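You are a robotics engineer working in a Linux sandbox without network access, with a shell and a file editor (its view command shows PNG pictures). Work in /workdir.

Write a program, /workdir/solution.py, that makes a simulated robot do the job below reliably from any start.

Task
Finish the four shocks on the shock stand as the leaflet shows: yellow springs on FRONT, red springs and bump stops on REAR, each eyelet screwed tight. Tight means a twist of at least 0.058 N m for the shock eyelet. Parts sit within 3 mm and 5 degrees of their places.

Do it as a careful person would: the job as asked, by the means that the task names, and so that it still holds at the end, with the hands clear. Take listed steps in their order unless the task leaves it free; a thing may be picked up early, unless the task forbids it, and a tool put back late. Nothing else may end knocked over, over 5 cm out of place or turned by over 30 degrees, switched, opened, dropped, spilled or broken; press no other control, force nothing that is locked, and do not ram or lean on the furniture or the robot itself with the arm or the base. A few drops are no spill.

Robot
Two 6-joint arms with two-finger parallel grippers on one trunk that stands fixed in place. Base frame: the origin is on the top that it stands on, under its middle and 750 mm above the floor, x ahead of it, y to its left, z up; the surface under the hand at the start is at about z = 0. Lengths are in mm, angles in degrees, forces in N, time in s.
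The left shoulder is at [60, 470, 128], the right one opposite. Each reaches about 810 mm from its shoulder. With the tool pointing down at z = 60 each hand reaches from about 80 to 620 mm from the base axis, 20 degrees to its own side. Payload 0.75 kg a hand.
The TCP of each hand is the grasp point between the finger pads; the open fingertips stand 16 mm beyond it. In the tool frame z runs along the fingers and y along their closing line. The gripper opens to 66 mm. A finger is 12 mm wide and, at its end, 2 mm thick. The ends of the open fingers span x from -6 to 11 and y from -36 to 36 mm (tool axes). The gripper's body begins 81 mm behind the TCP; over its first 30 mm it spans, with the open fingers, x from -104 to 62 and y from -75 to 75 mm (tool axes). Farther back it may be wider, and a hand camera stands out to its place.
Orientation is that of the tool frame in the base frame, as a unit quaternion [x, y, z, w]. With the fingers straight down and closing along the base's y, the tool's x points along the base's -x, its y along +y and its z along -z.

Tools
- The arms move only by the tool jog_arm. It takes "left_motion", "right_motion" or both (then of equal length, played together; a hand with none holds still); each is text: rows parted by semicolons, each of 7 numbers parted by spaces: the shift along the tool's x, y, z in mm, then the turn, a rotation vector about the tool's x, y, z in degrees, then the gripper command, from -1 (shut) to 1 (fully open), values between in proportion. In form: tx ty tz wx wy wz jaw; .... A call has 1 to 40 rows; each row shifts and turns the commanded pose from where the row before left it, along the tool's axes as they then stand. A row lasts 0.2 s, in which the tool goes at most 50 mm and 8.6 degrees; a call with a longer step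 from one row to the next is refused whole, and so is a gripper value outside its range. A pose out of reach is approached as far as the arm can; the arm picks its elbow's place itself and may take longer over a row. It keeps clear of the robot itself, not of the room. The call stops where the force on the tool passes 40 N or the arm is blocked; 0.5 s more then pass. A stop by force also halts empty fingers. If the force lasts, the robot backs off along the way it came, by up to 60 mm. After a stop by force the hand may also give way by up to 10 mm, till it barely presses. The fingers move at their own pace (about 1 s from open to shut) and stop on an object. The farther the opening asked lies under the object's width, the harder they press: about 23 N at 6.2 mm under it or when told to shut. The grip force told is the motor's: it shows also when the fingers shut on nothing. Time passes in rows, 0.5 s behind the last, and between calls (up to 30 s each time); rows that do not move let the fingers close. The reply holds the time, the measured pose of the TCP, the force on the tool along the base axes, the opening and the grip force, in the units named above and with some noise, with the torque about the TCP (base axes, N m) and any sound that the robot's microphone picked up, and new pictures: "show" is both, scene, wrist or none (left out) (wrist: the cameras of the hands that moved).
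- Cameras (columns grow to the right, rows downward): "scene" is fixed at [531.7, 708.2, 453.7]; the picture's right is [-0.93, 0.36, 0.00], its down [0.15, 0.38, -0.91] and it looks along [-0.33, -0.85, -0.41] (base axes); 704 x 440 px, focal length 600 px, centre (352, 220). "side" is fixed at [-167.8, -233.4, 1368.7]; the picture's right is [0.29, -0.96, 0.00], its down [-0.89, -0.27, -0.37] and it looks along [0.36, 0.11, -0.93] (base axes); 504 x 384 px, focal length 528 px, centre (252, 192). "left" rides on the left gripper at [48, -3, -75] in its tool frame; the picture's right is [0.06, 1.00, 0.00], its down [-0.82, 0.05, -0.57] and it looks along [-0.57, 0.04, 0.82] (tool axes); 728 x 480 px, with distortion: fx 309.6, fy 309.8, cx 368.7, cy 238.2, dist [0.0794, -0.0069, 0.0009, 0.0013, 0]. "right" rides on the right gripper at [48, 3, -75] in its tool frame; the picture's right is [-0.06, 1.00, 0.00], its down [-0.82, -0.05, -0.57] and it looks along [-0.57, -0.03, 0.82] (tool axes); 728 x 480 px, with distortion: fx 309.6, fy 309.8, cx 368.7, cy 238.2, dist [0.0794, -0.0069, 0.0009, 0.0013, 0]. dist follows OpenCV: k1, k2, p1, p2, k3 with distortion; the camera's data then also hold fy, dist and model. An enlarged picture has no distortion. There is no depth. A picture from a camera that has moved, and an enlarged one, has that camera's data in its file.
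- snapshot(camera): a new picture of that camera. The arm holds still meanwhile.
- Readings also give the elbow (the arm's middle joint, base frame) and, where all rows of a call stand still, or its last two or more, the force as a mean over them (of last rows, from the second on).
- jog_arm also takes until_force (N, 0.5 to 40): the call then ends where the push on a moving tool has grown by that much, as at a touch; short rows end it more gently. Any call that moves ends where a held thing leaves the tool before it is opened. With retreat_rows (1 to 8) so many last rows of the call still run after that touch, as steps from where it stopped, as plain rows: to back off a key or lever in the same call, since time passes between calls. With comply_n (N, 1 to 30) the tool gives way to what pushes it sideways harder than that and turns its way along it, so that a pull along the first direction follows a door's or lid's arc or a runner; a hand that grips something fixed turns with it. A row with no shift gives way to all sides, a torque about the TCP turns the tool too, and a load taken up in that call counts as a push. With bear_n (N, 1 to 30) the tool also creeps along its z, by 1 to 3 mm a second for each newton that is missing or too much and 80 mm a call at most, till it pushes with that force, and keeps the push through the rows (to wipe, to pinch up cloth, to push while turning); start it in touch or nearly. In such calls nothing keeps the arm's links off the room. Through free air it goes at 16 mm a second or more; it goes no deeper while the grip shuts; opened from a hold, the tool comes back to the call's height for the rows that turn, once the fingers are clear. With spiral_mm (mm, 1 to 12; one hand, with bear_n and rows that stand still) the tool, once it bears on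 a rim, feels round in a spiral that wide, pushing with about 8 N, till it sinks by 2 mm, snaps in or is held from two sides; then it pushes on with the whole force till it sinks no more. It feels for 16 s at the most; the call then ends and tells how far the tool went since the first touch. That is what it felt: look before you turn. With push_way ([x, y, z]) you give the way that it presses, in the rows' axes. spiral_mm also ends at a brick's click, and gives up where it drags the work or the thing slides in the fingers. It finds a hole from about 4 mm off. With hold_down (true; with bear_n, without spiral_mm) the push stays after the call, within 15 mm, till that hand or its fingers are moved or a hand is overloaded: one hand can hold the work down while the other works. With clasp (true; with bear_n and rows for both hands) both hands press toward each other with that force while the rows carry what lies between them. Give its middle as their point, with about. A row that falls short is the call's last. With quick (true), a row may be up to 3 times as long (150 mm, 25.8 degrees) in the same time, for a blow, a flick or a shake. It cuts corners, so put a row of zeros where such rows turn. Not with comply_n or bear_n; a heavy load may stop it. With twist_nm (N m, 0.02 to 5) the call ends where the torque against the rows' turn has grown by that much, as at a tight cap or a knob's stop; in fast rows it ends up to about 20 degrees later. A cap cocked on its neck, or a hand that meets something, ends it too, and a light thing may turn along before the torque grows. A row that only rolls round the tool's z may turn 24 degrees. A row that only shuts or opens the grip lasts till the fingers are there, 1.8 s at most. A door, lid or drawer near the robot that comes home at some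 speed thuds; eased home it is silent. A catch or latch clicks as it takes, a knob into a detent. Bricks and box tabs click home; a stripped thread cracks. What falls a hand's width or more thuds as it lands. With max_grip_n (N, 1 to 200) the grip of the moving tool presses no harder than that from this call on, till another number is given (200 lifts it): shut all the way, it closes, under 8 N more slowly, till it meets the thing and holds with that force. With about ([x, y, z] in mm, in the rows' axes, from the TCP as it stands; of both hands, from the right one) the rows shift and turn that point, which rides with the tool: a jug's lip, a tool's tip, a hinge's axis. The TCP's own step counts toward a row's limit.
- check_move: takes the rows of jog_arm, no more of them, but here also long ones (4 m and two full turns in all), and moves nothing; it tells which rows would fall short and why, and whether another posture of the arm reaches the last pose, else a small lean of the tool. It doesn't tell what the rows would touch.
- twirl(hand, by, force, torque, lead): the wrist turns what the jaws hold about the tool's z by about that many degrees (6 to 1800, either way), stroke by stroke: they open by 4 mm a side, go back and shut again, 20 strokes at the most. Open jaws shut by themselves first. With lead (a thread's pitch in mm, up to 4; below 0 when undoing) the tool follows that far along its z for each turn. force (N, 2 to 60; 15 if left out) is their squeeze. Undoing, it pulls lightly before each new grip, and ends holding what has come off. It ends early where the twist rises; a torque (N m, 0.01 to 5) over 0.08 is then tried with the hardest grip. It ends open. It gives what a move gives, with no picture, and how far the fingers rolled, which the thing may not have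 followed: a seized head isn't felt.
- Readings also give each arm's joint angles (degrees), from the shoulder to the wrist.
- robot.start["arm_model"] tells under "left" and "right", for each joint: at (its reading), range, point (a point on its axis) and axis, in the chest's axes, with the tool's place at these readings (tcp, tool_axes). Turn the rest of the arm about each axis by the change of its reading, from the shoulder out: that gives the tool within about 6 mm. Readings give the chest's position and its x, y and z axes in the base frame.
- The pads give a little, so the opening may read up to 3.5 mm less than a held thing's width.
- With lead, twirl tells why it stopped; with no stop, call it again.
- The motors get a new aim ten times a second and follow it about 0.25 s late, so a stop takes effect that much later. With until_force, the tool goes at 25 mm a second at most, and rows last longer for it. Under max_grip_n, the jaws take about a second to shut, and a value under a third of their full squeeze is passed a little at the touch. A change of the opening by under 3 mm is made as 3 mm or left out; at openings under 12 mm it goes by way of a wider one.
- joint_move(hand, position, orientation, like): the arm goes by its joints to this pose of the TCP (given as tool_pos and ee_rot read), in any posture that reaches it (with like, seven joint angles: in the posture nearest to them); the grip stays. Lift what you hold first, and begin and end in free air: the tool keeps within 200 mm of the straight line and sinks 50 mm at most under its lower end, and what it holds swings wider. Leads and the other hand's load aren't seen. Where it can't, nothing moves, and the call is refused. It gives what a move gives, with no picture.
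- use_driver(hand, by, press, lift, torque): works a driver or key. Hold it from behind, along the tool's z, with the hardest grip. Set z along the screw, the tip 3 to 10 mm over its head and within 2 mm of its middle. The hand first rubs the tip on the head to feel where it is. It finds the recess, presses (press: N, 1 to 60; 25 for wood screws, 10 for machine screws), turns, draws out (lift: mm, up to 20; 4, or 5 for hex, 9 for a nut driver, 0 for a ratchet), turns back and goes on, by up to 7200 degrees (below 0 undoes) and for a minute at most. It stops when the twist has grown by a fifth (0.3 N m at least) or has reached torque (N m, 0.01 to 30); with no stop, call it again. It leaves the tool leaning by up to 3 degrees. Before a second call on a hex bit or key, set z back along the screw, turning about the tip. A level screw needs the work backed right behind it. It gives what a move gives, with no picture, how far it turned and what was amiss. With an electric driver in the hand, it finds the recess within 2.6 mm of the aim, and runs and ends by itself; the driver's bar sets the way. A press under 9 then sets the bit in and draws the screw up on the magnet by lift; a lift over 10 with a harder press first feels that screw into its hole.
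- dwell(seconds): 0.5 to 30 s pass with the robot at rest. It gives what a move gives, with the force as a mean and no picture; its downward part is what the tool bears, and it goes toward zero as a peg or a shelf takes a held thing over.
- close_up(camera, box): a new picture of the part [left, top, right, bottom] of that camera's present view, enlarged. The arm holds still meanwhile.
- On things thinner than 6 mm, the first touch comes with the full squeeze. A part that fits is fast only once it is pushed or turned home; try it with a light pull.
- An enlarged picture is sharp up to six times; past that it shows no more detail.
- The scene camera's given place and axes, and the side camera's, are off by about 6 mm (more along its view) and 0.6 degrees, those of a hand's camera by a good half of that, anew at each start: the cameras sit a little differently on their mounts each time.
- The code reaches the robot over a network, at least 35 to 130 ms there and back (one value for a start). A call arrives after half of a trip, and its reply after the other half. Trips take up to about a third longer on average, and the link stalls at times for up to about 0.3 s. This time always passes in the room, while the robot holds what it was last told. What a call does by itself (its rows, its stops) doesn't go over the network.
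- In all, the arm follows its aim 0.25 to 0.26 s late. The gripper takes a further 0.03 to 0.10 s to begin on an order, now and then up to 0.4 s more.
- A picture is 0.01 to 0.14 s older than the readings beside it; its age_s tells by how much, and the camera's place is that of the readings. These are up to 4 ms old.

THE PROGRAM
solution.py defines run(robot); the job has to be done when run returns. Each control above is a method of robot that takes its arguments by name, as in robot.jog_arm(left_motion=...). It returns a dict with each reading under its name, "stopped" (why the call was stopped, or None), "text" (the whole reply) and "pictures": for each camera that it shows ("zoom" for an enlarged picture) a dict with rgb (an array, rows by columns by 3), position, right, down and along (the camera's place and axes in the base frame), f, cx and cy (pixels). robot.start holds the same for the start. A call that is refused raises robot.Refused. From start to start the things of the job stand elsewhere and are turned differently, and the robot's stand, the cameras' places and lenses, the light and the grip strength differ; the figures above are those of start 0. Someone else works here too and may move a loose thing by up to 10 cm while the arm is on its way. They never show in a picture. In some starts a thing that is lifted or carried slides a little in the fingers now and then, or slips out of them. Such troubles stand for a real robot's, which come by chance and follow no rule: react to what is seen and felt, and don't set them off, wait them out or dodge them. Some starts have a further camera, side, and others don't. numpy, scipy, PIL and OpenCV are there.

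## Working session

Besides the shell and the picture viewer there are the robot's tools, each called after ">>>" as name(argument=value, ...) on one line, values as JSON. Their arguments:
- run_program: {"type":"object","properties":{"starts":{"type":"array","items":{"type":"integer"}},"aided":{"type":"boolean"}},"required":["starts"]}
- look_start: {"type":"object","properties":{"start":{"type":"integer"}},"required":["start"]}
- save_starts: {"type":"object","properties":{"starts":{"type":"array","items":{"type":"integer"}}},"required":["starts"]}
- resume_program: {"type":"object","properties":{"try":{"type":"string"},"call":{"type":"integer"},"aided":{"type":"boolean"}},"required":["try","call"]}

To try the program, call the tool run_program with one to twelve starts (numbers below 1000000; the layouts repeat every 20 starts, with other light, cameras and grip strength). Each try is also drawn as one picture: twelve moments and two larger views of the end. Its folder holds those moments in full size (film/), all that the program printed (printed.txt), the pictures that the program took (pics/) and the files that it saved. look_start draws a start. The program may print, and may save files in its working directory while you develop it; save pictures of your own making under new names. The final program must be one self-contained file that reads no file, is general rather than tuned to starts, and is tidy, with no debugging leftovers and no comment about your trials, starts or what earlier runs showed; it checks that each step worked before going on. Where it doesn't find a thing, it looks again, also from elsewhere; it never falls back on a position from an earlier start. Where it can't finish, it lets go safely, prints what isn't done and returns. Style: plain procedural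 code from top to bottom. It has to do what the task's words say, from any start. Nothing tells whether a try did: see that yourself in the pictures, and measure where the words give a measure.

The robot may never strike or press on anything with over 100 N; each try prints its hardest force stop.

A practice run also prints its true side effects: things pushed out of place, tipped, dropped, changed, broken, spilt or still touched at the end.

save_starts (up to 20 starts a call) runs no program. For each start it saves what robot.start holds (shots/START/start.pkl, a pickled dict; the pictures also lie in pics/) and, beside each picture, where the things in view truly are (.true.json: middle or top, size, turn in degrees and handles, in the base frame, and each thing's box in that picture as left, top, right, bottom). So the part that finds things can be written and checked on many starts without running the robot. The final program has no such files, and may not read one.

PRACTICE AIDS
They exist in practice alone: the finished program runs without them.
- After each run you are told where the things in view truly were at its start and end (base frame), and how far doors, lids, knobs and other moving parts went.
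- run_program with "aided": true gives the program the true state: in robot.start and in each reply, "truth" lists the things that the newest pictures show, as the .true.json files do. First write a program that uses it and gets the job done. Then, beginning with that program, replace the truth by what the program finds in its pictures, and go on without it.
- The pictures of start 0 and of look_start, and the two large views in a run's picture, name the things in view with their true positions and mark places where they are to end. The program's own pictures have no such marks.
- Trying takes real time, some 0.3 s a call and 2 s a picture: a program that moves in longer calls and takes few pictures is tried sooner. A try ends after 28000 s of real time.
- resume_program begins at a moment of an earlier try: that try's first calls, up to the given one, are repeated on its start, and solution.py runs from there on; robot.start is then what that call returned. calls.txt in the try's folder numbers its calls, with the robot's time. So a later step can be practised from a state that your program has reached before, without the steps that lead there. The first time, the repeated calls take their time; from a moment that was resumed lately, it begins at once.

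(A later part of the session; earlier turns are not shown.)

```bash
cd /workdir && cat src/p2_grid.py src/p3_room.py
```

```text
# ---------------------------------------------------------------- pictures, and the camera's place from the mat's grid

def rays(view, pixels):
    """Directions in the camera's frame, with a depth of one."""
    matrix = np.array([[view["f"], 0, view["cx"]], [0, view.get("fy", view["f"]), view["cy"]], [0, 0, 1.0]])
    flat = cv2.undistortPoints(np.asarray(pixels, float).reshape(-1, 1, 2), matrix,
                               np.asarray(view.get("dist", np.zeros(5)), float)).reshape(-1, 2)
    return np.c_[flat, np.ones(len(flat))]


def project(view, points, camera=None):
    camera = view["camera"] if camera is None else camera
    local = (points - camera[:3, 3]) @ camera[:3, :3]
    depth = np.maximum(local[..., 2], 1e-3)
    x, y = np.clip(local[..., 0] / depth, -2, 2), np.clip(local[..., 1] / depth, -2, 2)
    if "dist" in view:
        k1, k2, p1, p2, k3 = view["dist"]
        r = x * x + y * y
        gain = 1 + r * (k1 + r * (k2 + r * k3))
        x, y = x * gain + 2 * p1 * x * y + p2 * (r + 2 * x * x), y * gain + p1 * (r + 2 * y * y) + 2 * p2 * x * y
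    return np.stack([view["f"] * x + view["cx"], view.get("fy", view["f"]) * y + view["cy"]], -1)


def in_picture(view, pixels, border=1):
    height, width = view["rgb"].shape[:2]
    return ((pixels[..., 0] > border) & (pixels[..., 0] < width - 1 - border)
            & (pixels[..., 1] > border) & (pixels[..., 1] < height - 1 - border))


def sample(image, pixels):
    flat = pixels.astype(np.float32).reshape(len(pixels), -1, 2)
    values = cv2.remap(image, flat[..., 0], flat[..., 1], cv2.INTER_LINEAR, borderMode=cv2.BORDER_REPLICATE)
    return values.reshape(pixels.shape[:-1] + image.shape[2:])


def on_level(camera, directions, height):
    directions = directions @ camera[:3, :3].T
    depth = (height - camera[2, 3]) / np.minimum(directions[:, 2], -1e-3)
    return camera[:3, 3] + directions * depth[:, None], depth


def top_view(view, image, camera, xs, ys, height=MAT_Z):
    points = np.stack(np.broadcast_arrays(xs[:, None], ys[None, :], height), -1).astype(np.float32)
    pixels = project(view, points, camera.astype(np.float32))
    return sample(image, pixels), in_picture(view, pixels)


def peak(values):
    return np.clip(0.5 * (values[0] - values[2]) / np.minimum(values[0] - 2 * values[1] + values[2], -1e-9), -1, 1)


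def grid_waves(fine, valid):
    """For patches of a top view that show the grid: their middles and the grid's two wave vectors."""
    size, bins = 56, np.arange(-36, 37) / 256
    transform = np.exp(-2j * np.pi * np.outer(bins, np.arange(size))) * np.hanning(size)
    along, across = np.meshgrid(bins, bins, indexing="ij")
    sector = (along > 0.075) & (along < 0.13) & (np.abs(across) < 0.3 * along)
    band = np.abs(np.hypot(along, across) - 0.1) < 0.04
    middles, waves = [], []
    for i in range(0, len(fine) - size, 24):
        for j in range(0, len(fine) - size, 24):
            if valid[i:i + size, j:j + size].mean() < 0.8:
                continue
            spectrum = np.abs(transform @ fine[i:i + size, j:j + size] @ transform.T)
            found = []
            for power in (spectrum, spectrum.T):
                a, b = np.unravel_index(np.argmax(power * sector), power.shape)
                if power[a, b] >= max(4 * np.median(power[band]), power[a - 1:a + 2, b - 1:b + 2].max()):
                    found.append([bins[a] + peak(power[a - 1:a + 2, b]) / 256,
                                  bins[b] + peak(power[a, b - 1:b + 2]) / 256])
            if len(found) == 2:
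                middles.append([i + 27.5, j + 27.5])
                waves.append([found[0], found[1][::-1]])
    return np.array(middles), np.array(waves)


def rough_grid_fit(view, grey, camera):
    """Finds the camera's attitude and height from the grid's look, and its place within one cell."""
    xs, ys = camera[0, 3] + np.arange(-320, 320.0), camera[1, 3] + np.arange(-320, 320.0)

    def fine_detail():
        image, valid = top_view(view, grey, camera, xs, ys)
        return np.clip(image - cv2.GaussianBlur(image, (0, 0), 3), -0.04, 0.04) * valid, valid

    for _ in range(2):
        middles, waves = grid_waves(*fine_detail())
        if len(middles) < 4:
            return None
        offsets = np.c_[middles - 320, np.full(len(middles), MAT_Z - camera[2, 3])]

        def misfit(change):
            def moved(points):
                turned = points @ rot(change[:3]).T
                return turned[:, :2] / turned[:, 2:] * points[:, 2:] * (1 + change[3])
            slopes = np.stack([moved(offsets + axis) - moved(offsets) for axis in (X, Y)], 2)
            return np.r_[(slopes - 10 * waves).ravel(), 0.02 * change]

        change = np.zeros(4)
        for scale in (0.02, 0.007):
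            change = least_squares(misfit, change, loss="cauchy", f_scale=scale).x
        good = np.abs(misfit(change)[:-4].reshape(-1, 4)).max(1) < 0.04
        if good.sum() < 3:
            return None
        directions = offsets[good] @ camera[:3, :3]
        camera = pose(rot(change[:3]) @ camera[:3, :3], camera[:3, 3] + Z * (camera[2, 3] - MAT_Z) * change[3])
    patches = on_level(camera, directions, MAT_Z)[0]
    middle = patches[np.argmin(np.linalg.norm(patches - patches.mean(0), axis=1))]
    weight = sum(np.outer(np.exp(-(xs - x) ** 2 / 400), np.exp(-(ys - y) ** 2 / 400))
                 * np.exp(-((x - middle[0]) ** 2 + (y - middle[1]) ** 2) / 2e4) for x, y, _ in patches)
    fine = fine_detail()[0] * weight
    phases = np.angle([fine.sum(1) @ np.exp(0.2j * np.pi * xs), fine.sum(0) @ np.exp(0.2j * np.pi * ys)])
    return shift(np.r_[-phases / (0.2 * np.pi), 0]) @ camera


def grid_line_points(view, grey, camera):
    """The brightest line across each side of each cell: ray, axis, strength and cell."""
    half = int(np.clip((camera[2, 3] - MAT_Z) * 1.6, 200, 330) // 10)
    corner = np.round(camera[:2, 3] / 10) * 10 - half * 10
    steps = np.arange(40 * half + 20) * 0.5 - 5
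    image, valid = top_view(view, grey, camera, corner[0] + steps, corner[1] + steps)
    found = []
    for axis, (values, seen) in enumerate(((image, valid), (image.T, valid.T))):
        values = values[:, 10:-10].reshape(len(steps), 2 * half, 20)[:, :, 3:18].mean(2)
        values = cv2.GaussianBlur(values, (1, 0), sigmaX=0.01, sigmaY=1.4)
        seen = seen[:, 10:-10].reshape(2 * half + 1, 20, 2 * half, 20).all((1, 3))
        ridge = 2 * values - np.roll(values, 2, 0) - np.roll(values, -2, 0)
        ridge, values = (a.reshape(2 * half + 1, 20, 2 * half).transpose(0, 2, 1) for a in (ridge, values))
        best = ridge[..., 2:19].argmax(2) + 2
        around = [np.take_along_axis(ridge, (best + k)[..., None], 2)[..., 0] for k in (-1, 0, 1)]
        strength = around[1]
        good = (seen & (strength > 0.004) & (strength < 0.25) & (np.ptp(values, axis=2) < 0.04 + 3 * strength)
                & (np.abs(values[..., -1] - values[..., 0]) < 0.06 + strength))
        line, cell = np.nonzero(good)
        rows = np.zeros((len(line), 7))
        rows[:, axis] = corner[axis] + line * 10 + ((best + peak(around))[good] - 10) * 0.5
        rows[:, 1 - axis] = corner[1 - axis] + cell * 10 + 5
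        rows[:, 2], rows[:, 3], rows[:, 4] = MAT_Z, axis, strength[good]
        rows[:, 5 + axis], rows[:, 6 - axis] = line, cell
        found.append(rows)
    found = np.vstack(found)
    local = apply(inverse(camera), found[:, :3])
    return local / local[:, 2:], found[:, 3].astype(int), found[:, 4], found[:, 5:].astype(int)


def fine_grid_fit(view, grey, camera, trust):
    """Moves the camera until the lines seen lie on the grid. trust is how far off it may be, in mm."""
    start = camera
    prior = np.diag(np.r_[[trust] * 3, [trust / 250] * 3] ** -2)
    for scales in ((1.5, 1, 0.7), (0.7, 0.5, 0.35), (0.35, 0.3))[trust < 2:]:
        directions, axis, strength, cell = grid_line_points(view, grey, camera)
        if len(axis) < 60:
            return None
        each = np.arange(len(axis))
        for scale in scales:
            points, depth = on_level(camera, directions, MAT_Z)
            offsets = points - camera[:3, 3]
            miss = wrap(points[each, axis], 10)
            slope = np.eye(3)[axis]
            slope[:, 2] = -offsets[each, axis] / offsets[:, 2]
            pixel = np.maximum(np.linalg.norm(slope, axis=1) * depth / view["f"], 0.4)
            hit = (1 + (miss / (scale * np.maximum(1, pixel))) ** 2) ** -2 * (pixel < 2.2)
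            hits = np.zeros((2, *cell.max(0) + 2), np.float32)
            hits[axis, cell[:, 0], cell[:, 1]] = hit
            support = np.sqrt(np.abs(cv2.blur(hits[0], (3, 3)) * cv2.blur(hits[1], (3, 3))))[cell[:, 0], cell[:, 1]]
            weight = hit * (support / (0.3 * pixel)) ** 2
            slope = np.c_[slope, np.cross(offsets, slope)]
            drift = np.r_[camera[:3, 3] - start[:3, 3], rotvec(camera[:3, :3] @ start[:3, :3].T)]
            normal = slope.T * weight @ slope + prior
            change = -np.linalg.solve(normal, slope.T * weight @ miss + prior @ drift)
            camera = pose(rot(change[3:]) @ camera[:3, :3], camera[:3, 3] + change[:3])
    good = (hit > 0.3) & (support > 0.45)
    if good.sum() < 40:
        return None
    return {"camera": camera, "points": points[good], "axis": axis[good], "strength": strength[good],
            "covariance": np.linalg.inv(normal)}


def bold_phase(fit):
    """Where the bold lines lie within their period of 50 mm, along x and y."""
    phases = []
    for axis in (0, 1):
        mine = fit["axis"] == axis
        number = np.round(fit["points"][mine, axis] / 10).astype(int) % 5
        phases.append(10.0 * np.argmax([np.median(fit["strength"][mine][number == k]) if (number == k).sum() > 3
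                                        else 0 for k in range(5)]))
    return np.array(phases)


def first_grid_fit(view, grey, expected):
    """A fit for an arm that is not yet calibrated. The bold lines tell which cell is which."""
    rough = rough_grid_fit(view, grey, expected)
    fit = None if rough is None else fine_grid_fit(view, grey, rough, 20.0)
    if fit is None or len(fit["points"]) < 200:
        return None
    moved = fit["camera"][:2, 3] - expected[:2, 3]
    bold = WORLD.setdefault("bold", bold_phase(fit) - np.round(moved / 10) * 10)
    move = np.r_[wrap(moved + bold - bold_phase(fit), 50) - moved, 0]
    return dict(fit, camera=shift(move) @ fit["camera"], points=fit["points"] + move)


def locate(view):
    """Gives a view its camera's true pose, from the grid where it shows, which also calibrates the arm."""
    hand, read = view["hand"], view["read"]
    expected, count = tool_at(hand, joints(hand, read)) @ camera_mount(hand), len(ARM[hand]["sightings"])
    grey = np.log(view["rgb"].astype(np.float32).mean(2) + 25)
    fit = first_grid_fit(view, grey, expected) if count < 6 else fine_grid_fit(view, grey, expected, 1.0)
    if fit is None and count >= 3:
        fit = fine_grid_fit(view, grey, expected, 2.5)
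    if fit is None:
        view.update(camera=expected, mat=np.zeros((0, 3)))
    else:
        view.update(camera=fit["camera"], mat=fit["points"])
        calibrate(hand, read, fit["camera"], fit["covariance"])
    return view


def as_view(picture, hand):
    return dict(picture, cx=picture["cx"] - 0.5, cy=picture["cy"] - 0.5, hand=hand, read=ARM[hand]["read"],
                gap=ARM[hand]["gap"])


def look(hand):
    return locate(as_view(WORLD["robot"].snapshot(camera=hand)["pictures"][hand], hand))


def tool_in(view):
    return view["camera"] @ inverse(camera_mount(view["hand"]))


def enlarge(view, centre, size):
    """An enlarged picture of a ball of space, taken while the arm still stands where it took the view."""
    u, v = project(view, np.asarray(centre, float))
    half = np.clip(0.55 * size * view["f"] / np.linalg.norm(centre - view["camera"][:3, 3]), 40, 230)
    height, width = view["rgb"].shape[:2]
    u, v = np.clip(u, 1.5 * half, width - 1.5 * half), np.clip(v, half, height - half)
    box = [int(u - 1.5 * half), int(v - half), int(u + 1.5 * half), int(v + half)]
    zoom = as_view(WORLD["robot"].close_up(camera=view["hand"], box=box)["pictures"]["zoom"], view["hand"])
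    return dict(zoom, camera=view["camera"] @ inverse(camera_as_read(view)) @ camera_as_read(zoom))


def look_across(hand, centre, size):
    """An enlarged picture of a hand's work, from the camera of the other hand, which is parked."""
    other = OTHER[hand]
    ARM[other]["outlook"] = ARM[other]["outlook"] or look(other)
    return dict(enlarge(ARM[other]["outlook"], centre, size), watched=[(true_tool(hand), ARM[hand]["gap"])])


def look_twice(hand, centre, size):
    """Enlarged pictures of a place from a hand's own camera and from across the board."""
    return [enlarge(look(hand), centre, size), look_across(hand, centre, size)]


def behind_fingers(view, points):
    hidden = np.zeros(points.shape[:-1], bool)
    for tool, gap in [(tool_in(view), view["gap"])] + view.get("watched", []):
        eye, ends = apply(inverse(tool), view["camera"][:3, 3]), apply(inverse(tool), points)
        for side in (-1, 1):
            normals = np.array([[0, 0, 1], [0, -side, 0], [0, side, 0.21], [1, 0, 0.23], [-1, 0, 0.29]])
            limits = np.array([17, 1 - gap / 2, 6.5 + gap / 2, 12.5, 8.5])
            rates = (ends - eye) @ normals.T
            shares = (limits - normals @ eye) / np.where(rates == 0, 1e-9, rates)
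            hidden |= np.where(rates < 0, shares, 0).max(-1) < np.where(rates >= 0, shares, 1).min(-1)
    return hidden
# ---------------------------------------------------------------- obstacles and ways round them

PAD = np.array([2.5, 0.0, 16.0])
TRAVEL_HEIGHT = 108.0


def hand_points(opening):
    """Points on the skin of the fingers and of the gripper's body, in the tool's frame."""
    points = []
    for back in (0, 3, 6, 9, 12, 16, 20, 24, 28, 33, 38, 44, 50, 57, 64, 71, 78, 86):
        for across in (-1, 0, 1):
            for out in (0, 2 + 0.21 * back):
                points += [[PAD[0] + across * (5.3 + 0.26 * back), side * (opening / 2 + out), PAD[2] - back]
                           for side in (-1, 1)]
    for left, right, half, low, high in ((-38, 28, 75, -78, -125), (28, 62, 10, -75, -97), (-112, -40, 32, -90, -142)):
        xs, ys = (np.linspace(a, b, int((b - a) / 8) + 2) for a, b in ((left, right), (-half, half)))
        points += [[x, y, low] for x in xs for y in ys]
        points += [[x, y, z] for x in (left, right) for y in ys[::3] for z in ((low + high) / 2, high)]
    points += [[40 * np.cos(angle), 40 * np.sin(angle), z] for angle in np.arange(8) * np.pi / 4 for z in (-160, -215)]
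    return np.array(points)


def part_points(part):
    """Points round a part, in the frame in which its pose is given."""
    shape = SHAPES[part["kind"]]
    angles = np.arange(12) * np.pi / 6
    ring = np.c_[np.cos(angles), np.sin(angles), np.zeros(12)] * shape["radius"]
    levels = np.linspace(-0.5, 0.5, int(shape["height"] / 15) + 2) * shape["height"]
    return apply(part["pose"], np.vstack([ring + Z * level for level in levels]))


def carried_points(hand):
    arm = ARM[hand]
    if arm["held"] is None:
        return hand_points(arm["opening"])
    return np.vstack([hand_points(arm["gap"]), part_points(arm["held"])])


def obstacles(leave_out=()):
    """Upright cylinders (x, y, radius, top) round the loose things and the shocks."""
    rows = [[0.0, 0.0, 50.0, 900.0]] + [[*ARM[hand]["shoulder"][:2], 110.0, 170.0] for hand in HANDS]
    rows += WORLD["lumps"]
    for part in WORLD["parts"]:
        if not any(part is other for other in leave_out):
            points = part_points(part)
            radius = np.linalg.norm(points[:, :2] - part["pose"][:2, 3], axis=1).max()
            rows.append([*part["pose"][:2, 3], radius, points[:, 2].max()])
    for shock in WORLD["shocks"]:
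        if not any(shock is other for other in leave_out):
            rows += [[*shock["foot"][:2], radius, top] for radius, top in shock_outline(shock)]
    return np.array(rows)


def beyond_box(points, box):
    """How far points lie outside a box (lower and upper corner) as seen from above; negative inside."""
    outside = np.maximum(box[0] - points[..., :2], points[..., :2] - box[1])
    return np.linalg.norm(np.maximum(outside, 0), axis=-1) + np.minimum(outside.max(-1), 0)


def apart(beside, above):
    return np.hypot(np.maximum(beside, 0), np.maximum(above, 0)) + np.minimum(np.maximum(beside, above), 0)


def clearance(points, cylinders):
    """The distance from each point to the nearest thing that stands on the table or the board."""
    low, high = points[:, :2].min(0), points[:, :2].max(0)
    near = cylinders[beyond_box(cylinders, (low, high)) < cylinders[:, 2] + 30]
    result = np.full(len(points), 30.0)
    if len(near):
        beside = np.linalg.norm(points[:, None, :2] - near[:, :2], axis=2) - near[:, 2]
        result = np.minimum(result, apart(beside, points[:, 2:] - near[:, 3]).min(1))
    return np.minimum(result, apart(beyond_box(points, WORLD["stand"]), points[:, 2] - STAND_Z))


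def headroom(points):
    """The distance from each point to the table or the board."""
    return np.minimum(points[:, 2], apart(beyond_box(points, WORLD["board"]), points[:, 2] - MAT_Z))


def outreach(points):
    """How deep points go into the space of the leaflet, which leans back, or of what stands beside the board."""
    foot, right, left = WORLD["leaflet"]
    x, y, z = points.T
    ahead = np.minimum(x - foot + 10 - 0.55 * z, np.minimum(y - right, left - y) + 20)
    aside = np.maximum(y - WORLD["board"][1][1], WORLD["board"][0][1] - y) - 70
    return max(0.0, 2 * ahead.max(), np.minimum(aside, 125 - z).max())


def column(hand, tool, height):
    """The joint angles along the vertical from a pose up to a height above it."""
    return [angles_for(hand, leaned(hand, lifted(tool, rise)) if rise else tool)
            for rise in np.linspace(0, height, int(height / 12) + 2)]


def plan_travel(hand, goal):
    """Legs straight up, across by the joints, and straight down, which keep clear of everything."""
    start, points, cylinders = true_tool(hand), carried_points(hand), obstacles()
    lowest = [apply(tool, points)[:, 2].min() for tool in (start, goal)]
    best = None
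    for level in TRAVEL_HEIGHT + np.array([8, 40, 60, 75, 90, 110, 135]):
        up, down = (column(hand, tool, max(level - low, 0)) for tool, low in zip((start, goal), lowest))
        across = np.linspace(up[-1], down[-1], int(np.abs(up[-1] - down[-1]) @ [14, 14, 10, 6, 6, 3]) + 2)
        clouds = [apply(tool_at(hand, angles), points) for angles in across]
        room = min(min(clearance(cloud, cylinders).min(), cloud[:, 2].min() - TRAVEL_HEIGHT + 20) for cloud in clouds)
        room -= max(outreach(cloud) for cloud in clouds) / 5
        if best is None or room > best[0] + 1:
            best = room, [leg for leg in (up, across, down[::-1]) if np.ptp(leg, axis=0).max() > 1e-4]
        if room >= 15:
            break
    if best[0] < 2:
        raise Trouble("the %s hand has no free way" % hand)
    return best[1]


def travel(hand, goal, rest=1):
    if not ARM[hand]["in step"]:
        tool = true_tool(hand)
        lowest = apply(tool, carried_points(hand))[:, 2].min()
        if lowest < TRAVEL_HEIGHT + 70:
            follow(hand, [column(hand, tool, TRAVEL_HEIGHT + 70 - lowest)])
        get_in_step(hand)
    if WORLD["working"] not in (None, hand):
        park(WORLD["working"])
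    WORLD["working"], ARM[hand]["outlook"] = hand, None
    follow(hand, plan_travel(hand, goal), rest=rest)


def park(hand):
    """Takes a hand out of the way, to where its camera looks along the board."""
    travel(hand, pose(downward(-SIDE[hand] * 98 * DEG, -18 * DEG), [415, SIDE[hand] * 345, 255]))
    ARM[hand]["opening"] = FULL_GAP if ARM[hand]["held"] is None else 0.0
    play(hand, [], 4)
    WORLD["working"] = None


def sight_pose(hand, point, yaw, pitch, distance):
    """The pose of the tool from which its camera has a point ahead, above the fingers."""
    camera = pose(downward(yaw, pitch), [0, 0, 0]) @ camera_mount(hand)
    return pose(downward(yaw, pitch), point - apply(camera, unit(np.array([0, -0.12, 1])) * distance))


def sight_choices(hand, point, slant, earlier, leave_out):
    """The poses from which a hand can look at a place, each with its cost."""
    now, points = joints(hand, ARM[hand]["read"]), carried_points(hand)
    cylinders, screens = obstacles(), obstacles(leave_out)
    choices = []
    for yaw in np.arange(18) * 20 * DEG:
        for pitch in 28 * DEG - slant + np.array([0, -10, 10]) * DEG:
            for distance in (190, 230, 270, 310, 360):
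                tool = sight_pose(hand, point, yaw, pitch, distance)
                if reach_margin(hand, tool) < 3 * DEG:
                    continue
                cloud = apply(tool, points)
                if cloud[:, 2].min() < TRAVEL_HEIGHT + 10 or clearance(cloud, cylinders).min() < 20:
                    continue
                way = unit((tool @ camera_mount(hand))[:3, 3] - point)
                sight = clearance(point + np.outer(np.arange(20, 160, 7), way), screens).min()
                turns = [np.arccos(min(way @ unit(view["camera"][:3, 3] - point), 1)) for view in earlier]
                cost = (np.abs(angles_for(hand, tool) - now) @ [1, 1, 1, 0.5, 0.5, 0.5] + distance / 150
                        + 3 * abs(np.arccos(way[2]) - slant) + outreach(cloud) / 10 + 0.3 * max(0, 14 - sight)
                        + 8 * sum(max(0, 45 * DEG - turn) for turn in turns))
                choices.append((cost, tool))
                break
    return choices


def look_at(hand, point, size, slant, earlier=(), leave_out=()):
    """An enlarged picture of a place, slanted so far from above and from another side than the earlier views.

    The other hand takes it if this one cannot.
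    """
    for looking in (hand, OTHER[hand]):
        choices = sight_choices(looking, point, slant, earlier, leave_out)
        if choices:
            travel(looking, min(choices, key=first)[1], rest=3)
            return enlarge(look(looking), point, size)
    raise Trouble("neither hand can look at that place")
```

```bash
cd /workdir && cat src/p4_shapes.py
```

```text
# ---------------------------------------------------------------- the shapes of the parts

def turned(profile):
    """A solid of revolution from its outline (radius, height), which runs upward on the outside.

    Its curves are rows of point, tangent, thickness and length: the rims, and the axes of its cylinders.
    """
    profile, curves = np.array(profile, float), []
    for (radius, low), (next_radius, high) in zip(profile, np.roll(profile, -1, 0)):
        count = int(3.2 * radius) + 8
        for angle in np.arange(count) * 2 * np.pi / count if radius else ():
            outward = np.array([np.cos(angle), np.sin(angle), 0])
            curves.append([*(outward * radius + Z * low), *np.cross(Z, outward), 0, 2 * np.pi * radius / count])
        if radius == next_radius and high > low + 1:
            count = int((high - low) / 2) + 1
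            curves += [[0, 0, low + (i + 0.5) * (high - low) / count, *Z, side * radius, (high - low) / count]
                       for i in range(count) for side in (-1, 1)]
    corner = np.array([-1, profile[:, 1].min() - 0.5])
    outline = np.round((np.where(profile == 0, [-1, 0], profile) - corner) * 20).astype(np.int32)
    section = cv2.fillPoly(np.zeros(outline.max(0)[::-1] + 10, np.uint8), [outline], 1)
    return {"curves": np.array(curves), "solids": [(np.eye(4), cv2.erode(section, np.ones((5, 5))), corner)]}


def coil(height, turns, radius=11.0, wire=0.74, closed=1.0):
    """A coil spring with closed ends."""
    along = np.linspace(0, turns, int(turns * 18))
    ends = np.array([wire, wire + 2 * wire * closed])
    heights = np.interp(along, [0, closed, turns - closed, turns], np.r_[ends, height - ends[::-1]]) - height / 2
    points = np.c_[radius * np.cos(2 * np.pi * along), radius * np.sin(2 * np.pi * along), heights]
    sides = wire * (-1) ** np.arange(len(along))
    return {"curves": np.c_[points, unit(np.gradient(points, axis=0)), sides, np.full(len(along), 2.0)], "solids": []}


def placed(shape, frame):
    curves = shape["curves"]
    return {"curves": np.c_[apply(frame, curves[:, :3]), curves[:, 3:6] @ frame[:3, :3].T, curves[:, 6:]],
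            "solids": [(local @ inverse(frame), section, corner) for local, section, corner in shape["solids"]]}


def joined(*pieces):
    return {"curves": np.vstack([piece["curves"] for piece in pieces]),
            "solids": [solid for piece in pieces for solid in piece["solids"]]}


def shock_shape(body, tip):
    """A bare shock whose body and shaft reach so high above the stand."""
    return turned([(0, 0), (12, 0), (12, 10.9), (9.45, 11.9), (9.45, body - 1.8), (7.8, body), (6.5, body),
                   (6.5, body + 4.8), (5.5, body + 6), (2, body + 6), (2, tip - 0.9), (1.1, tip), (0, tip)])


SHAPES = {
    "collar": dict(turned([(10.35, -4.5), (13.2, -4.5), (13.5, -4.2), (13.5, 4.2), (13.2, 4.5), (10.35, 4.5),
                           (9.8, 3.85), (9.8, -3.85)]), radius=13.5, height=9.0),
    "bump stop": dict(turned([(3.15, -6), (5.7, -6), (6.5, -5.2), (6.5, 5.2), (5.7, 6), (3.15, 6), (2.25, 5.1),
                              (2.25, -5.1)]), radius=6.5, height=12.0),
    "short spring": dict(coil(62, 9), radius=12.0, height=62.0),
    "long spring": dict(coil(76, 11), radius=12.0, height=76.0),
    "cup": dict(turned([(3.5, -6.1), (8.9, -6.1), (9.9, -5.2), (9.9, -2.6), (13, -2.6), (13, 6.1), (2.25, 6.1),
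                        (2.25, -4.95)]), radius=13.0, height=12.2),
    "eyelet": dict(joined(turned([(3.1, -14.2), (5.5, -14.2), (5.5, -0.75), (3, 2.5), (0, 2.5), (0, -12)]),
                          placed(turned([(1.5, -3.5), (4.35, -3.5), (7.5, -3.5), (7.5, 3.5), (4.35, 3.5), (1.5, 3.5)]),
                                 pose(rot(X * np.pi / 2), Z * 6.7))), radius=7.5, height=28.4),
    "FRONT": dict(shock_shape(52, 99.3), body=52.0, tip=99.3, spring="short spring"),
    "REAR": dict(shock_shape(62, 113.3), body=62.0, tip=113.3, spring="long spring")}


def seat_level(kind, shock):
    """The height of a part's underside when it is in its place on a shock."""
    shape = SHAPES[shock["kind"]]
    spring_top = 21 + SHAPES[shape["spring"]]["height"]
    return STAND_Z + {"collar": 12, "bump stop": shape["body"] + 6, shape["spring"]: 21, "cup": spring_top - 3.5,
                      "eyelet": spring_top + 8.7}[kind]


def tip_level(shock):
    return STAND_Z + SHAPES[shock["kind"]]["tip"]


def entry_level(kind, shock):
    """The height of a part's underside where its close fit on the shock begins."""
    return STAND_Z + SHAPES[shock["kind"]]["body"] if kind == "collar" or "spring" in kind else tip_level(shock)


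def shock_outline(shock):
    """Radius and top of cylinders that enclose a shock as it now is."""
    return [(12.0, STAND_Z + 12), (9.5, STAND_Z + SHAPES[shock["kind"]]["body"] + 6), (5.0, tip_level(shock))] + [
        (SHAPES[kind]["radius"], level + SHAPES[kind]["height"]) for kind, level in shock["parts"].items()]


def stand_shape():
    """The four shocks with the round parts that they carry, in the stand's frame. Springs only hide things."""
    pieces = []
    for shock in WORLD["shocks"]:
        pieces.append(placed(SHAPES[shock["kind"]], shift(Y * shock["along"])))
        for kind, level in shock["parts"].items():
            shape, half = SHAPES[kind], SHAPES[kind]["height"] / 2
            if "spring" in kind:
                shape = dict(turned([(9.8, -half), (12, -half), (12, half), (9.8, half)]), curves=np.zeros((0, 8)))
            if kind != "eyelet":
                pieces.append(placed(shape, shift([0, shock["along"], level + half - STAND_Z])))
    return joined(*pieces)


# ---------------------------------------------------------------- fitting a shape to the edges in pictures

def edge_field(view):
    """Thin ridges along the picture's edges, as vectors of twice their direction and a length of up to one."""
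    if "edges" not in view:
        image = cv2.GaussianBlur(np.log(view["rgb"].astype(np.float32) + 20), (0, 0), 1.0)
        across, down = (cv2.Sobel(image, -1, *order, scale=0.125) for order in ((1, 0), (0, 1)))
        field = np.dstack([(across ** 2 - down ** 2).mean(2), 2 * (across * down).mean(2)])
        strength = np.linalg.norm(field, axis=2) + 1e-9
        ridges = cv2.morphologyEx(np.sqrt(strength), cv2.MORPH_TOPHAT, np.ones((7, 7))) ** 2
        floor = 0.005 ** 2 + 12 * cv2.blur(np.minimum(ridges, 4 * np.median(ridges)), (25, 25))
        view["edges"] = field * (ridges / strength / (cv2.dilate(ridges, np.ones((3, 3))) + floor))[..., None]
    return view["edges"]


def visible_edges(shape, frame, view, screens=()):
    """Points on a shape's edges that a view shows, the directions across them, and the lengths they stand for."""
    curves, eye = shape["curves"], view["camera"][:3, 3]
    points, tangents, thickness = apply(frame, curves[:, :3]), curves[:, 3:6] @ frame[:3, :3].T, curves[:, 6:7]
    across = np.cross(tangents, eye - points)
    lean = np.clip(thickness / (np.linalg.norm(across, axis=1, keepdims=True) + 1e-6), -1, 1)
    points = points + thickness * (np.sqrt(1 - lean ** 2) * unit(across) + lean * np.cross(unit(across), tangents))
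    toward = unit(eye - points)
    across = np.cross(tangents, toward)
    seen = in_picture(view, project(view, points), 4) & ~behind_fingers(view, points) & (np.abs(lean[:, 0]) < 1)
    for other, place in [(shape, frame), *screens]:
        for local, section, corner in other["solids"]:
            local = local @ inverse(place)
            start, way = apply(local, points[seen]), toward[seen] @ local[:3, :3].T
            steps = np.r_[0.4, 0.8, 1.4, np.arange(2.2, 12, 1.2), np.arange(12, 90, 3)]
            x, y, z = (start[:, i:i + 1] + way[:, i:i + 1] * steps for i in range(3))
            columns = np.clip((np.hypot(x, y) - corner[0]) * 20, 0, section.shape[1] - 1).astype(int)
            rows = np.clip((z - corner[1]) * 20, 0, len(section) - 1).astype(int)
            seen[seen] = ~section[rows, columns].any(1)
    return points[seen], unit(across[seen]), (curves[:, 7] * np.linalg.norm(across, axis=1))[seen]


def edge_match(view, field, points, across, moves):
    """How well the field agrees with each edge point for each move, given as multiples of some directions."""
    amounts, directions = moves
    pixels = project(view, points)
    normals = unit(project(view, points + across) - pixels)
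    slopes = np.stack([project(view, points + direction) - pixels for direction in directions], 1)
    values = sample(field, pixels[:, None].astype(np.float32) + amounts.astype(np.float32) @ slopes.astype(np.float32))
    return (values[..., 0] * (normals[:, :1] ** 2 - normals[:, 1:] ** 2)
            + values[..., 1] * 2 * normals[:, :1] * normals[:, 1:])


def fit_shape(shape, frame, views, spread, axes=np.eye(3), screens=()):
    """Draws a pose onto the edges near it. spread is how far it may be off along and about the axes (mm, degrees).

    Returns the pose, the length of edge that it explains less that which is missing, and the share that is there.
    """
    start, own = frame, np.kron(np.eye(2), frame[:3, :3].T @ axes)
    prior = own * (np.repeat([1, DEG], 3) * spread) ** -2 @ own.T
    for width in np.geomspace(1.2, 0.16, 12):
        normal, pull, found, total = prior.copy(), np.zeros(6), 0.0, 1e-6
        offsets = np.linspace(-2.5, 2.5, 2 * int(width * 20) + 11) * width
        for view in views:
            points, across, lengths = visible_edges(shape, frame, view, screens)
            if len(points) == 0:
                continue
            match = edge_match(view, edge_field(view), points, across, (offsets[:, None], [across]))
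            match = np.maximum(match, 0) ** 2 * np.exp(-0.5 * (offsets / width) ** 2)
            weight = lengths * match.max(1)
            miss = match @ offsets / (match.sum(1) + 1e-6)
            slope = np.c_[across @ frame[:3, :3], np.cross(points - frame[:3, 3], across) @ frame[:3, :3]]
            normal += slope.T * weight @ slope / (2 * width + 0.7) ** 2
            pull += slope.T * weight @ miss / (2 * width + 0.7) ** 2
            found, total = found + weight.sum(), total + lengths.sum()
        drift = inverse(start) @ frame
        change = np.linalg.solve(normal, 1.4 * pull - prior @ np.r_[drift[:3, 3], rotvec(drift[:3, :3])])
        frame = frame @ pose(rot(change[3:]), change[:3])
    return frame, found - 0.2 * total, found / total


def search(shape, frames, views, spans, spread, axes=np.eye(3), screens=()):
    """Tries poses at all shifts up to plus and minus the spans, and fits those that match the edges best."""
    counts = [int(np.linalg.norm(span) / 1.2) for span in spans]
    moves = 1.2 * np.stack(np.meshgrid(*[np.arange(-count, count + 1) for count in counts]), -1).reshape(-1, len(spans))
    directions, guesses = unit(np.array(spans)), []
    fields = [cv2.GaussianBlur(edge_field(view), (0, 0),
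                               0.7 * view["f"] / np.linalg.norm(view["camera"][:3, 3] - frames[0][:3, 3]))
              for view in views]
    for frame in frames:
        scores = np.zeros(len(moves))
        for view, field in zip(views, fields):
            points, across, lengths = visible_edges(shape, frame, view, screens)
            if len(points):
                scores += lengths @ edge_match(view, field, points, across, (moves, directions)) / lengths.sum() ** 0.6
        guesses.append((scores.max(), shift(moves[scores.argmax()] @ directions) @ frame))
    guesses.sort(key=lambda guess: -guess[0])
    return max((fit_shape(shape, frame, views, spread, axes, screens) for _, frame in guesses[:6]),
               key=lambda fit: fit[1])


def attitudes(kind):
    """The ways in which a part may stand, lean or lie."""
    def tipped(tilts, count, spins):
        return [rot(Z * turn) @ rot(X * tilt * DEG) @ rot(Z * spin * DEG) for tilt in tilts for spin in spins
                for turn in np.linspace(0, 2 * np.pi, int(count * np.sin(tilt * DEG)) + 1, endpoint=False)]
    if kind == "eyelet":
        return tipped([0], 1, range(0, 180, 15)) + tipped([97], 24, [0]) + tipped([80], 24, [90])
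    return tipped(range(0, 181 if kind == "cup" else 91, 15), 24, [0])


def lowest_point(shape, rotation):
    return ((shape["curves"][:, :3] @ rotation[2]) - np.abs(shape["curves"][:, 6]) * (not shape["solids"])).min()


def has_colour(kind, rgb):
    """Where pixels have a colour that a kind of part can have."""
    red, green, blue = np.moveaxis(np.log(rgb + 12.0), -1, 0)
    warm, yellow = red - green, green - blue
    grey = (np.abs(warm) < 0.25) & (np.abs(yellow) < 0.25)
    return {"collar": warm + yellow > 0, "bump stop": warm < -0.25, "short spring": (yellow > 0.45) & (warm < 0.4),
            "long spring": (warm > 0.45) & (yellow < 0.4), "cup": grey, "eyelet": grey}[kind]


def spring_poses(kind, views, place, levels):
    """Poses, of any attitude and near a place, in which a spring lies within the patches of its colour."""
    wire, fields, fits = SHAPES[kind]["curves"][::2, :3], [], []
    for view in views:
        scale = view["f"] / np.linalg.norm(view["camera"][:3, 3] - place)
        disc = cv2.getStructuringElement(cv2.MORPH_ELLIPSE, (int(4 * scale) * 2 + 1,) * 2)
        patches = cv2.morphologyEx(np.uint8(has_colour(kind, view["rgb"])), cv2.MORPH_CLOSE, disc)
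        fields.append(np.minimum(cv2.distanceTransform(1 - patches, cv2.DIST_L2, 3) / scale, 99).T)

    def moved(start, change):
        return pose(start @ rot([*change[3:] / 30, 0]), place + change[:3])

    def misfit(change, start):
        points = apply(moved(start, change), wire)
        return np.concatenate([0.01 * change] + [map_coordinates(field, project(view, points).T, float, 1, "nearest")
                                                 for view, field in zip(views, fields)])

    for tilt, turn in [(0, 0), *product([45], range(0, 360, 60)), *product([90], range(0, 180, 30))]:
        start = rot(Z * turn * DEG) @ rot(X * tilt * DEG)
        fit = least_squares(misfit, np.zeros(5), bounds=(-45, 45), loss="soft_l1", max_nfev=40, args=(start,))
        frame = moved(start, fit.x)
        gap = min(frame[2, 3] + lowest_point(SHAPES[kind], frame[:3, :3]) - levels, key=abs)
        fits.append((fit.cost, lifted(frame, -gap) if abs(gap) < 3.5 else frame))
    fits.sort(key=first)
    return [frame @ pose(rot(Z * spin * DEG), [0, 0, 0]) for _, frame in fits[:3] for spin in range(0, 360, 30)]


def find_pose(kind, views, place, levels, reach):
    """The best fit of a part near a place. Solid parts are taken to rest on one of the levels."""
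    shape = SHAPES[kind]
    if "spring" in kind:
        frames = spring_poses(kind, views, place, levels)
        return search(shape, frames, views, [X * reach / 5, Y * reach / 5], [3, 3, 1, 5, 5, 20])
    frames = [pose(rotation, [*place[:2], level - lowest_point(shape, rotation)])
              for rotation in attitudes(kind) for level in levels]
    return search(shape, frames, views, [X * reach, Y * reach], [5, 5, 5, 30, 30, 30])
```

```bash
cd /workdir && cat src/p5_survey.py
```

```text
# ---------------------------------------------------------------- finding things

# Where each camera looks to get an overview: x, y to the hand's own side, yaw and pitch in degrees, distance.
OVERVIEW = ((280, 40, 0, 15, 290), (400, 40, -180, 30, 290), (400, 160, -180, 30, 290), (280, 280, -90, 0, 340),
            (440, 280, -90, 30, 290), (480, 280, 60, 30, 340), (360, 280, 120, 30, 290), (320, 320, 30, 30, 290),
            (280, 240, 0, 0, 340))
SHOCK_PLACES = (-84.0, -28.0, 28.0, 84.0)
LABEL_POINTS = np.array([[-24.0, along, 0.0] for along in (-102, -88, -26, -12, 12, 26, 88, 102)])
LEAST_SHARE = {"collar": 0.33, "bump stop": 0.26, "short spring": 0.2, "long spring": 0.19, "cup": 0.31, "eyelet": 0.26}
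PEG_TOP = MAT_Z + 28
MOST_SURVEYS = 24
CELL = 1.5
CELLS = np.stack(np.meshgrid(np.arange(90, 660, CELL), np.arange(-570, 570, CELL), indexing="ij"), -1)


def mosaic(views, heights):
    """The table from above at the given heights, as the logarithm of its colour over that of the mat."""
    points = np.dstack([CELLS, np.broadcast_to(heights, CELLS.shape[:2])]).astype(np.float32)
    mat, layers = np.vstack([view["mat"][::5] for view in views]), []
    for view in views:
        image = np.log(view["rgb"].astype(np.float32) + 12)
        pixels, way = project(view, points), view["camera"][:3, 3] - points
        seen = in_picture(view, pixels) & (unit(way)[..., 2] > 0.55)
        seen[seen] = ~behind_fingers(view, points[seen])
        reference = project(view, mat)[in_picture(view, project(view, mat)) & ~behind_fingers(view, mat)]
        if len(reference):
            layers.append(np.where(seen[..., None], sample(image - np.median(sample(image, reference), 0), pixels), np.nan))
    layers = np.sort(layers, 0)
    count = np.isfinite(layers[..., :1]).sum(0, keepdims=True)
    middle = np.take_along_axis(layers, (count - 1) // 2, 0) + np.take_along_axis(layers, count // 2, 0)
    return np.nan_to_num(middle[0] / 2, nan=-1.0).astype(np.float32)


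def smooth(image, width):
    return cv2.GaussianBlur(image.astype(np.float32), (0, 0), width / CELL)


def largest_blob(mask, least_size):
    labels = cv2.connectedComponents(cv2.morphologyEx(np.uint8(mask), cv2.MORPH_OPEN, np.ones(least_size)))[1]
    return labels == 1 + np.bincount(labels.ravel(), minlength=2)[1:].argmax()


def find_board(views):
    """The corners of the board, a little outside its light blue mat."""
    image = mosaic(views, MAT_Z)
    blue = (np.abs(image[..., 0] - image[..., 2]) < 0.14) & (image.mean(2) > -0.5)
    mat = largest_blob(blue, (5, 5))
    if mat.sum() * CELL ** 2 < 5e4:
        raise Trouble("the board is not to be seen")
    rows, columns = (np.nonzero(counts > 0.4 * counts.max())[0] for counts in (mat.sum(1), mat.sum(0)))
    return CELLS[rows[0], columns[0]] - 2.2, CELLS[rows[-1], columns[-1]] + 2.2


def oddity(image):
    """How a mosaic differs from its surroundings, taken along the nearest edge of the board."""
    usual = [np.median([np.roll(image, cells, axis) for cells in range(-32, 33, 4)], 0) for axis in (0, 1)]
    outside = np.maximum(WORLD["board"][0] - CELLS, CELLS - WORLD["board"][1])
    return image - np.where(outside[..., :1] < outside[..., 1:], *usual)


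def likeness(low, high):
    """For each kind of part, a map of how much the mosaics at two heights look like it."""
    def near(values, middle, width):
        return np.exp(-0.5 * ((values - middle) / width) ** 2)

    def tint(image):
        return image[..., 0] - image[..., 1], image[..., 1] - image[..., 2]

    def warm(image, odd, hue, width, floor):
        red, yellow = tint(smooth(image, 1.5))
        strength = np.clip(np.minimum(red + yellow - floor, 2 * sum(tint(odd))), 0, 0.6)
        return strength * near(np.arctan2(yellow, red), hue * DEG, width * DEG)

    def white(image, odd):
        red, yellow = tint(smooth(image, 1.5))
        colour = near(red, 0.11, 0.06) * near(yellow, 0.05, 0.06) * (image.mean(2) > -0.1)
        return np.clip(odd.mean(2), 0, 0.3) * colour * np.where(off_board < 20, 1, 0.3)

    def without_lines(values):
        steps = [np.round(20 * np.array([np.cos(turn), np.sin(turn)])).astype(int) for turn in np.arange(24) * np.pi / 24]
        lines = [np.minimum(np.roll(values, step, (0, 1)), np.roll(values, -step, (0, 1))) for step in steps]
        return np.maximum(values - 1.3 * np.max(lines, 0), 0)

    odd_low, odd_high, off_board = oddity(low), oddity(high), beyond_box(CELLS, WORLD["board"])
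    red, yellow = tint(smooth(low, 1.5))
    dark = np.clip(np.abs(odd_low).max(2) * 1.5, 0, 0.5) * near(red, 0.08, 0.06) * near(yellow, 0.02, 0.08)
    return {"bump stop": smooth(np.clip(-red, 0, 0.4), 4) * 3,
            "long spring": smooth(warm(low, odd_low, 10, 14, 0.3) + warm(high, odd_high, 10, 14, 0.2), 6) * 2,
            "short spring": smooth(warm(low, odd_low, 70, 6, 0.3) + warm(high, odd_high, 70, 6, 0.2), 6) * 2,
            "collar": without_lines(smooth(warm(low, odd_low, 52, 12, np.where(off_board < -5, 0.1, 0.45)), 9) * 5),
            "eyelet": without_lines(smooth(np.maximum(white(low, odd_low), white(high, odd_high)), 4) * 6),
            "cup": without_lines(smooth(dark * np.clip(-4 * low.mean(2) - 0.8, 0, 1), 7) * 3)}


def distance_map(place):
    return np.linalg.norm(CELLS - place[:2], axis=2)


def strongest_spot(values, size):
    """The height and the middle of the strongest spot of a map, which is then wiped off it."""
    top = np.unravel_index(values.argmax(), values.shape)
    strength, distance = values[top], distance_map(CELLS[top])
    weight = np.maximum(values - 0.6 * strength, 0) * (distance < size) + 1e-12
    values[distance < size + 4] = 0
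    return strength, np.tensordot(weight, CELLS) / weight.sum()


def place_stand(frame):
    corners = apply(frame, [[x, y, 0] for x in (-36, 36) for y in (-120, 120)])[:, :2]
    WORLD.update({"stand frame": frame, "stand": (corners.min(0), corners.max(0))})
    for shock in WORLD["shocks"]:
        shock["foot"] = apply(frame, Y * shock["along"])


def fit_stand(views, reach, screens=()):
    """Corrects the stand's pose by the edges of its shocks. Returns whether they were there."""
    frames = [WORLD["stand frame"] @ pose(rot(Z * turn), [0, 0, 0])
              for turn in np.linspace(-1, 1, 2 * int(reach / 6) + 3)[1:-1] * reach / 3 * DEG]
    frame, score, share = search(stand_shape(), frames, views, [X * reach, Y * reach], [3, 3, 0.1, 0.1, 0.1, 0.7],
                                 screens=screens)
    note("stand", frame[:3, 3] - WORLD["stand frame"][:3, 3], rotvec(frame[:3, :3]) / DEG, score, share)  #D
    if share > 0.13:
        place_stand(pose(rot(Z * heading(frame)), [*frame[:2, 3], STAND_Z]))
    return share > 0.13


def labels_pose(views):
    """The stand's rough pose, from the strips of its red REAR label and its yellow FRONT label."""
    image = mosaic(views, STAND_Z)
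    red, yellow = image[..., 0] - image[..., 1], image[..., 1] - image[..., 2]
    on_board = beyond_box(CELLS, WORLD["board"]) < 0
    maps = [np.sqrt(np.abs(smooth(np.clip(values, 0, 0.5) * on_board, 3))) for values in (red - yellow, yellow - red / 2)]
    best = (-1.0, None)
    for turn in np.arange(0, 360, 2) * DEG:
        steps = np.round(LABEL_POINTS @ rot(Z * turn)[:2].T / CELL).astype(int)
        score = sum(np.roll(maps[int(point[1] > 0)], -step, (0, 1)) for point, step in zip(LABEL_POINTS, steps))
        if score.max() > best[0]:
            best = (score.max(), pose(rot(Z * turn), [*CELLS.reshape(-1, 2)[score.argmax()], STAND_Z]))
    return best[1]


def find_stand(views):
    """Finds the stand by its labels and looks closely at both of its ends."""
    WORLD["shocks"] = WORLD["shocks"] or [{"kind": "REAR" if along < 0 else "FRONT", "along": along, "parts": {},
                                           "tight": False} for along in SHOCK_PLACES]
    WORLD["stand found"], close = False, []
    place_stand(labels_pose(views))
    hand = min(HANDS, key=lambda hand: (ARM[hand]["held"] is not None, hand != WORLD["working"]))
    for shock in WORLD["shocks"][1:3]:
        close.append(look_at(hand, shock["foot"] + Z * 50, 190, 35 * DEG, close, WORLD["shocks"]))
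    if not fit_stand(close, 15):
        raise Trouble("the shock stand is not to be seen")
    WORLD["stand found"] = True


def find_leaflet(image):
    """Where the white foot of the leaflet begins behind the board, and its right and left ends."""
    white = (image[..., 0] - image[..., 2] < 0.3) & (image.mean(2) > -0.2) & (CELLS[..., 0] > WORLD["board"][1][0] + 8)
    places = CELLS[largest_blob(white, (3, 30))]
    if len(places) > 300:
        foot = np.percentile(places[:, 0], 1)
        WORLD["leaflet"] = (foot, *np.percentile(places[places[:, 0] < foot + 60, 1], [0.5, 99.5]))


def ground_level(places):
    return np.where(beyond_box(places, WORLD["stand"]) < -6, STAND_Z,
                    np.where(beyond_box(places, WORLD["board"]) < 0, MAT_Z, 0))


def guess_part(kind):
    """Adds the likeliest place left on the maps to the list of loose parts."""
    shape = SHAPES[kind]
    strength, place = strongest_spot(WORLD["maps"][kind], shape["radius"] + shape["height"] / 4 + 7)
    for values in WORLD["maps"].values():
        values[distance_map(place) < shape["radius"] + 14] *= 0.3
    WORLD["parts"].append({"kind": kind, "pose": shift([*place, ground_level(place) + shape["height"] / 2]),
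                           "strength": strength, "seen": False, "failed grips": []})


def missing(kind):
    return [shock for shock in WORLD["shocks"] if kind in PARTS_OF[shock["kind"]] and kind not in shock["parts"]]


def take_overview():
    """Pictures of the whole board from both hands, from somewhat other places each time."""
    if WORLD["surveys"] >= MOST_SURVEYS:
        raise Trouble("further looking round is of no use")
    views, turn = [], (0, 18, -18)[WORLD["surveys"] % 3]
    WORLD["surveys"] += 1
    for hand in HANDS[::-1] if WORLD["working"] == "right" else HANDS:
        for x, y, yaw, pitch, distance in OVERVIEW:
            tool = leaned(hand, sight_pose(hand, np.array([x + turn, y * SIDE[hand], MAT_Z]),
                                           (yaw + turn) * SIDE[hand] * DEG, pitch * DEG, distance))
            if turn == 0 or reach_margin(hand, tool) > 0:
                travel(hand, tool, rest=3)
                views.append(look(hand))
    return [view if len(view["mat"]) else locate(view) for view in views]


def survey():
    """Finds the board and the stand, the likely places of the loose parts, and what else stands on the mat."""
    views = take_overview()
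    dump("views%d.pkl" % WORLD["surveys"], (state(), views))  #D
    if not WORLD["stand found"]:
        WORLD["board"] = find_board(views)
        find_stand(views)
    low, high = (mosaic(views, ground_level(CELLS) + height) for height in (6, 24))
    find_leaflet(low)
    off_board, off_stand = beyond_box(CELLS, WORLD["board"]), beyond_box(CELLS, WORLD["stand"])
    WORLD.update(parts=[], lumps=[], maps=likeness(low, high))
    for kind, values in WORLD["maps"].items():
        astray = np.min([off_board - 45] + [distance_map(place) - 120 for lost, place in WORLD["lost"] if lost == kind], 0)
        values *= (1 + (np.maximum(astray, 0) / 25) ** 2) ** -0.7 * np.where(off_stand > 6, 1, 0.15)
        for place in [shock["foot"] for shock in WORLD["shocks"]] + [at for sought, at in WORLD["searched"] if sought == kind]:
            values[distance_map(place) < 18] *= 0.3
    for kind in WORLD["maps"]:
        for _ in missing(kind):
            guess_part(kind)
    if WORLD["pegs"] is None:
        WORLD["pegs"] = [part["pose"][:2, 3] for part in WORLD["parts"] if part["kind"] not in ("collar", "cup")]
    beige = np.clip(low[..., 0] - low[..., 2], 0, 0.2) * (low.mean(2) > -0.25)
    beige = smooth(cv2.erode(beige, np.ones((5, 5))), 3) * (off_board < -12) * (off_stand > 15)
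    for part in WORLD["parts"]:
        beige[distance_map(part["pose"][:3, 3]) < SHAPES[part["kind"]]["radius"] + 4] = 0
    while beige.max() > 0.085:
        WORLD["lumps"].append([*strongest_spot(beige, 12)[1], 10.0, PEG_TOP])


def sureness(kind, frame, views, share):
    """Above one if a fit is surely a part. A spring's thin wire has weak edges, so its colour counts the most."""
    points = apply(frame, SHAPES[kind]["curves"][:, :3] * (1 if "spring" in kind else 0.92))
    coloured = np.mean([has_colour(kind, sample(view["rgb"], project(view, points))) for view in views])
    if "spring" in kind:
        return coloured / 0.72 * (share > 0.6 * LEAST_SHARE[kind])
    return share / LEAST_SHARE[kind] * (coloured > 0.5)


def small_pegs(part, views):
    """Upright cylinders round the empty pegs next to a part, which close views show as beige spots on the mat."""
    centre, pegs = part["pose"][:3, 3], []
    near = distance_map(centre) < 36
    points = np.c_[CELLS[near], np.full(near.sum(), MAT_Z + 4)]
    beige = np.where((beyond_box(points, WORLD["board"]) < -6) & (beyond_box(points, WORLD["stand"]) > 3), 1.0, 0.0)
    for view in views:
        pixels = project(view, points)
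        outline = cv2.convexHull(np.float32(project(view, centre + 1.12 * (part_points(part) - centre))))
        hidden = behind_fingers(view, points) | [cv2.pointPolygonTest(outline, tuple(at), False) > 0 for at in pixels]
        warmth = np.log(sample(view["rgb"], pixels) + 12.0) @ [1, 0, -1]
        beige = np.minimum(beige, (warmth - np.percentile(warmth, 25)) * ~hidden)
    values = np.zeros(near.shape)
    values[near] = beige
    while values.max() > 0.15:
        pegs.append([*strongest_spot(values, 3)[1], 1.8, MAT_Z + 7])
    return pegs


def examine(part):
    """Looks closely at a part from two sides and fits its pose. Returns whether it is there."""
    kind, place, views = part["kind"], part["pose"][:3, 3], []
    hand = WORLD["working"] if WORLD["working"] and abs(place[1]) < 60 else "left" if place[1] > 0 else "right"
    try:
        for slant in (12 * DEG, 35 * DEG):
            views.append(look_at(hand, place, 70 + 0.7 * SHAPES[kind]["height"], slant, views, [part]))
    except Trouble as trouble:
        print("Mishap: %s." % trouble)
        note("TROUBLE", trouble)  #D
        return False
    levels = np.unique(ground_level(place[:2] + [[0, 0], [20, 0], [-20, 0], [0, 20], [0, -20]]))
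    for reach in (8, 20):
        frame, score, share = find_pose(kind, views, place, levels, reach)
        sure = sureness(kind, frame, views, share)
        if sure > 1.3:
            break
    note("examine", kind, place, frame[:3, 3], tilt_of(frame) / DEG, sure, share)  #D
    keep("examine", dict(part), views, frame)  #D
    mounted = [shock["foot"] for shock in WORLD["shocks"] if kind in shock["parts"]]
    if sure < 1 or any(np.linalg.norm(foot[:2] - frame[:2, 3]) < 12 for foot in mounted):
        return False
    if kind not in ("cup", "eyelet") and frame[2, 2] < 0:
        frame = frame @ HALF_TURN
    if abs(frame[2, 2]) > np.cos(4 * DEG):
        frame[:3, :3] = align(frame[:3, 2], Z * np.sign(frame[2, 2])) @ frame[:3, :3]
    part.update(pose=frame, seen=True)
    part["pegs"] = small_pegs(part, views)
    room = SHAPES[kind]["radius"] + 5
    WORLD["lumps"] = [lump for lump in WORLD["lumps"] if np.linalg.norm(lump[:2] - frame[:2, 3]) > room]
    return True


def forget(part):
    WORLD["parts"] = [other for other in WORLD["parts"] if other is not part]


def find_part(kind):
    """The next loose part of a kind, freshly examined. Where it is not there, looks elsewhere and again."""
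    guesses_left = 0
    for misses in range(24):
        parts = [part for part in WORLD["parts"] if part["kind"] == kind]
        if parts:
            part = min(parts, key=lambda part: part["pose"][1, 3] - 1000 * (part["strength"] == np.inf))
            if part.pop("stuck on", None) or examine(part):
                return part
            forget(part)
            WORLD["lost" if part["seen"] else "searched"].append((kind, part["pose"][:3, 3]))
            guesses_left += misses < 3 and part["strength"] < 0.6 and not part["seen"]
        if guesses_left:
            guesses_left -= 1
            guess_part(kind)
        else:
            survey()
            guesses_left = 5
    raise Trouble("a %s is not to be found" % kind)
```

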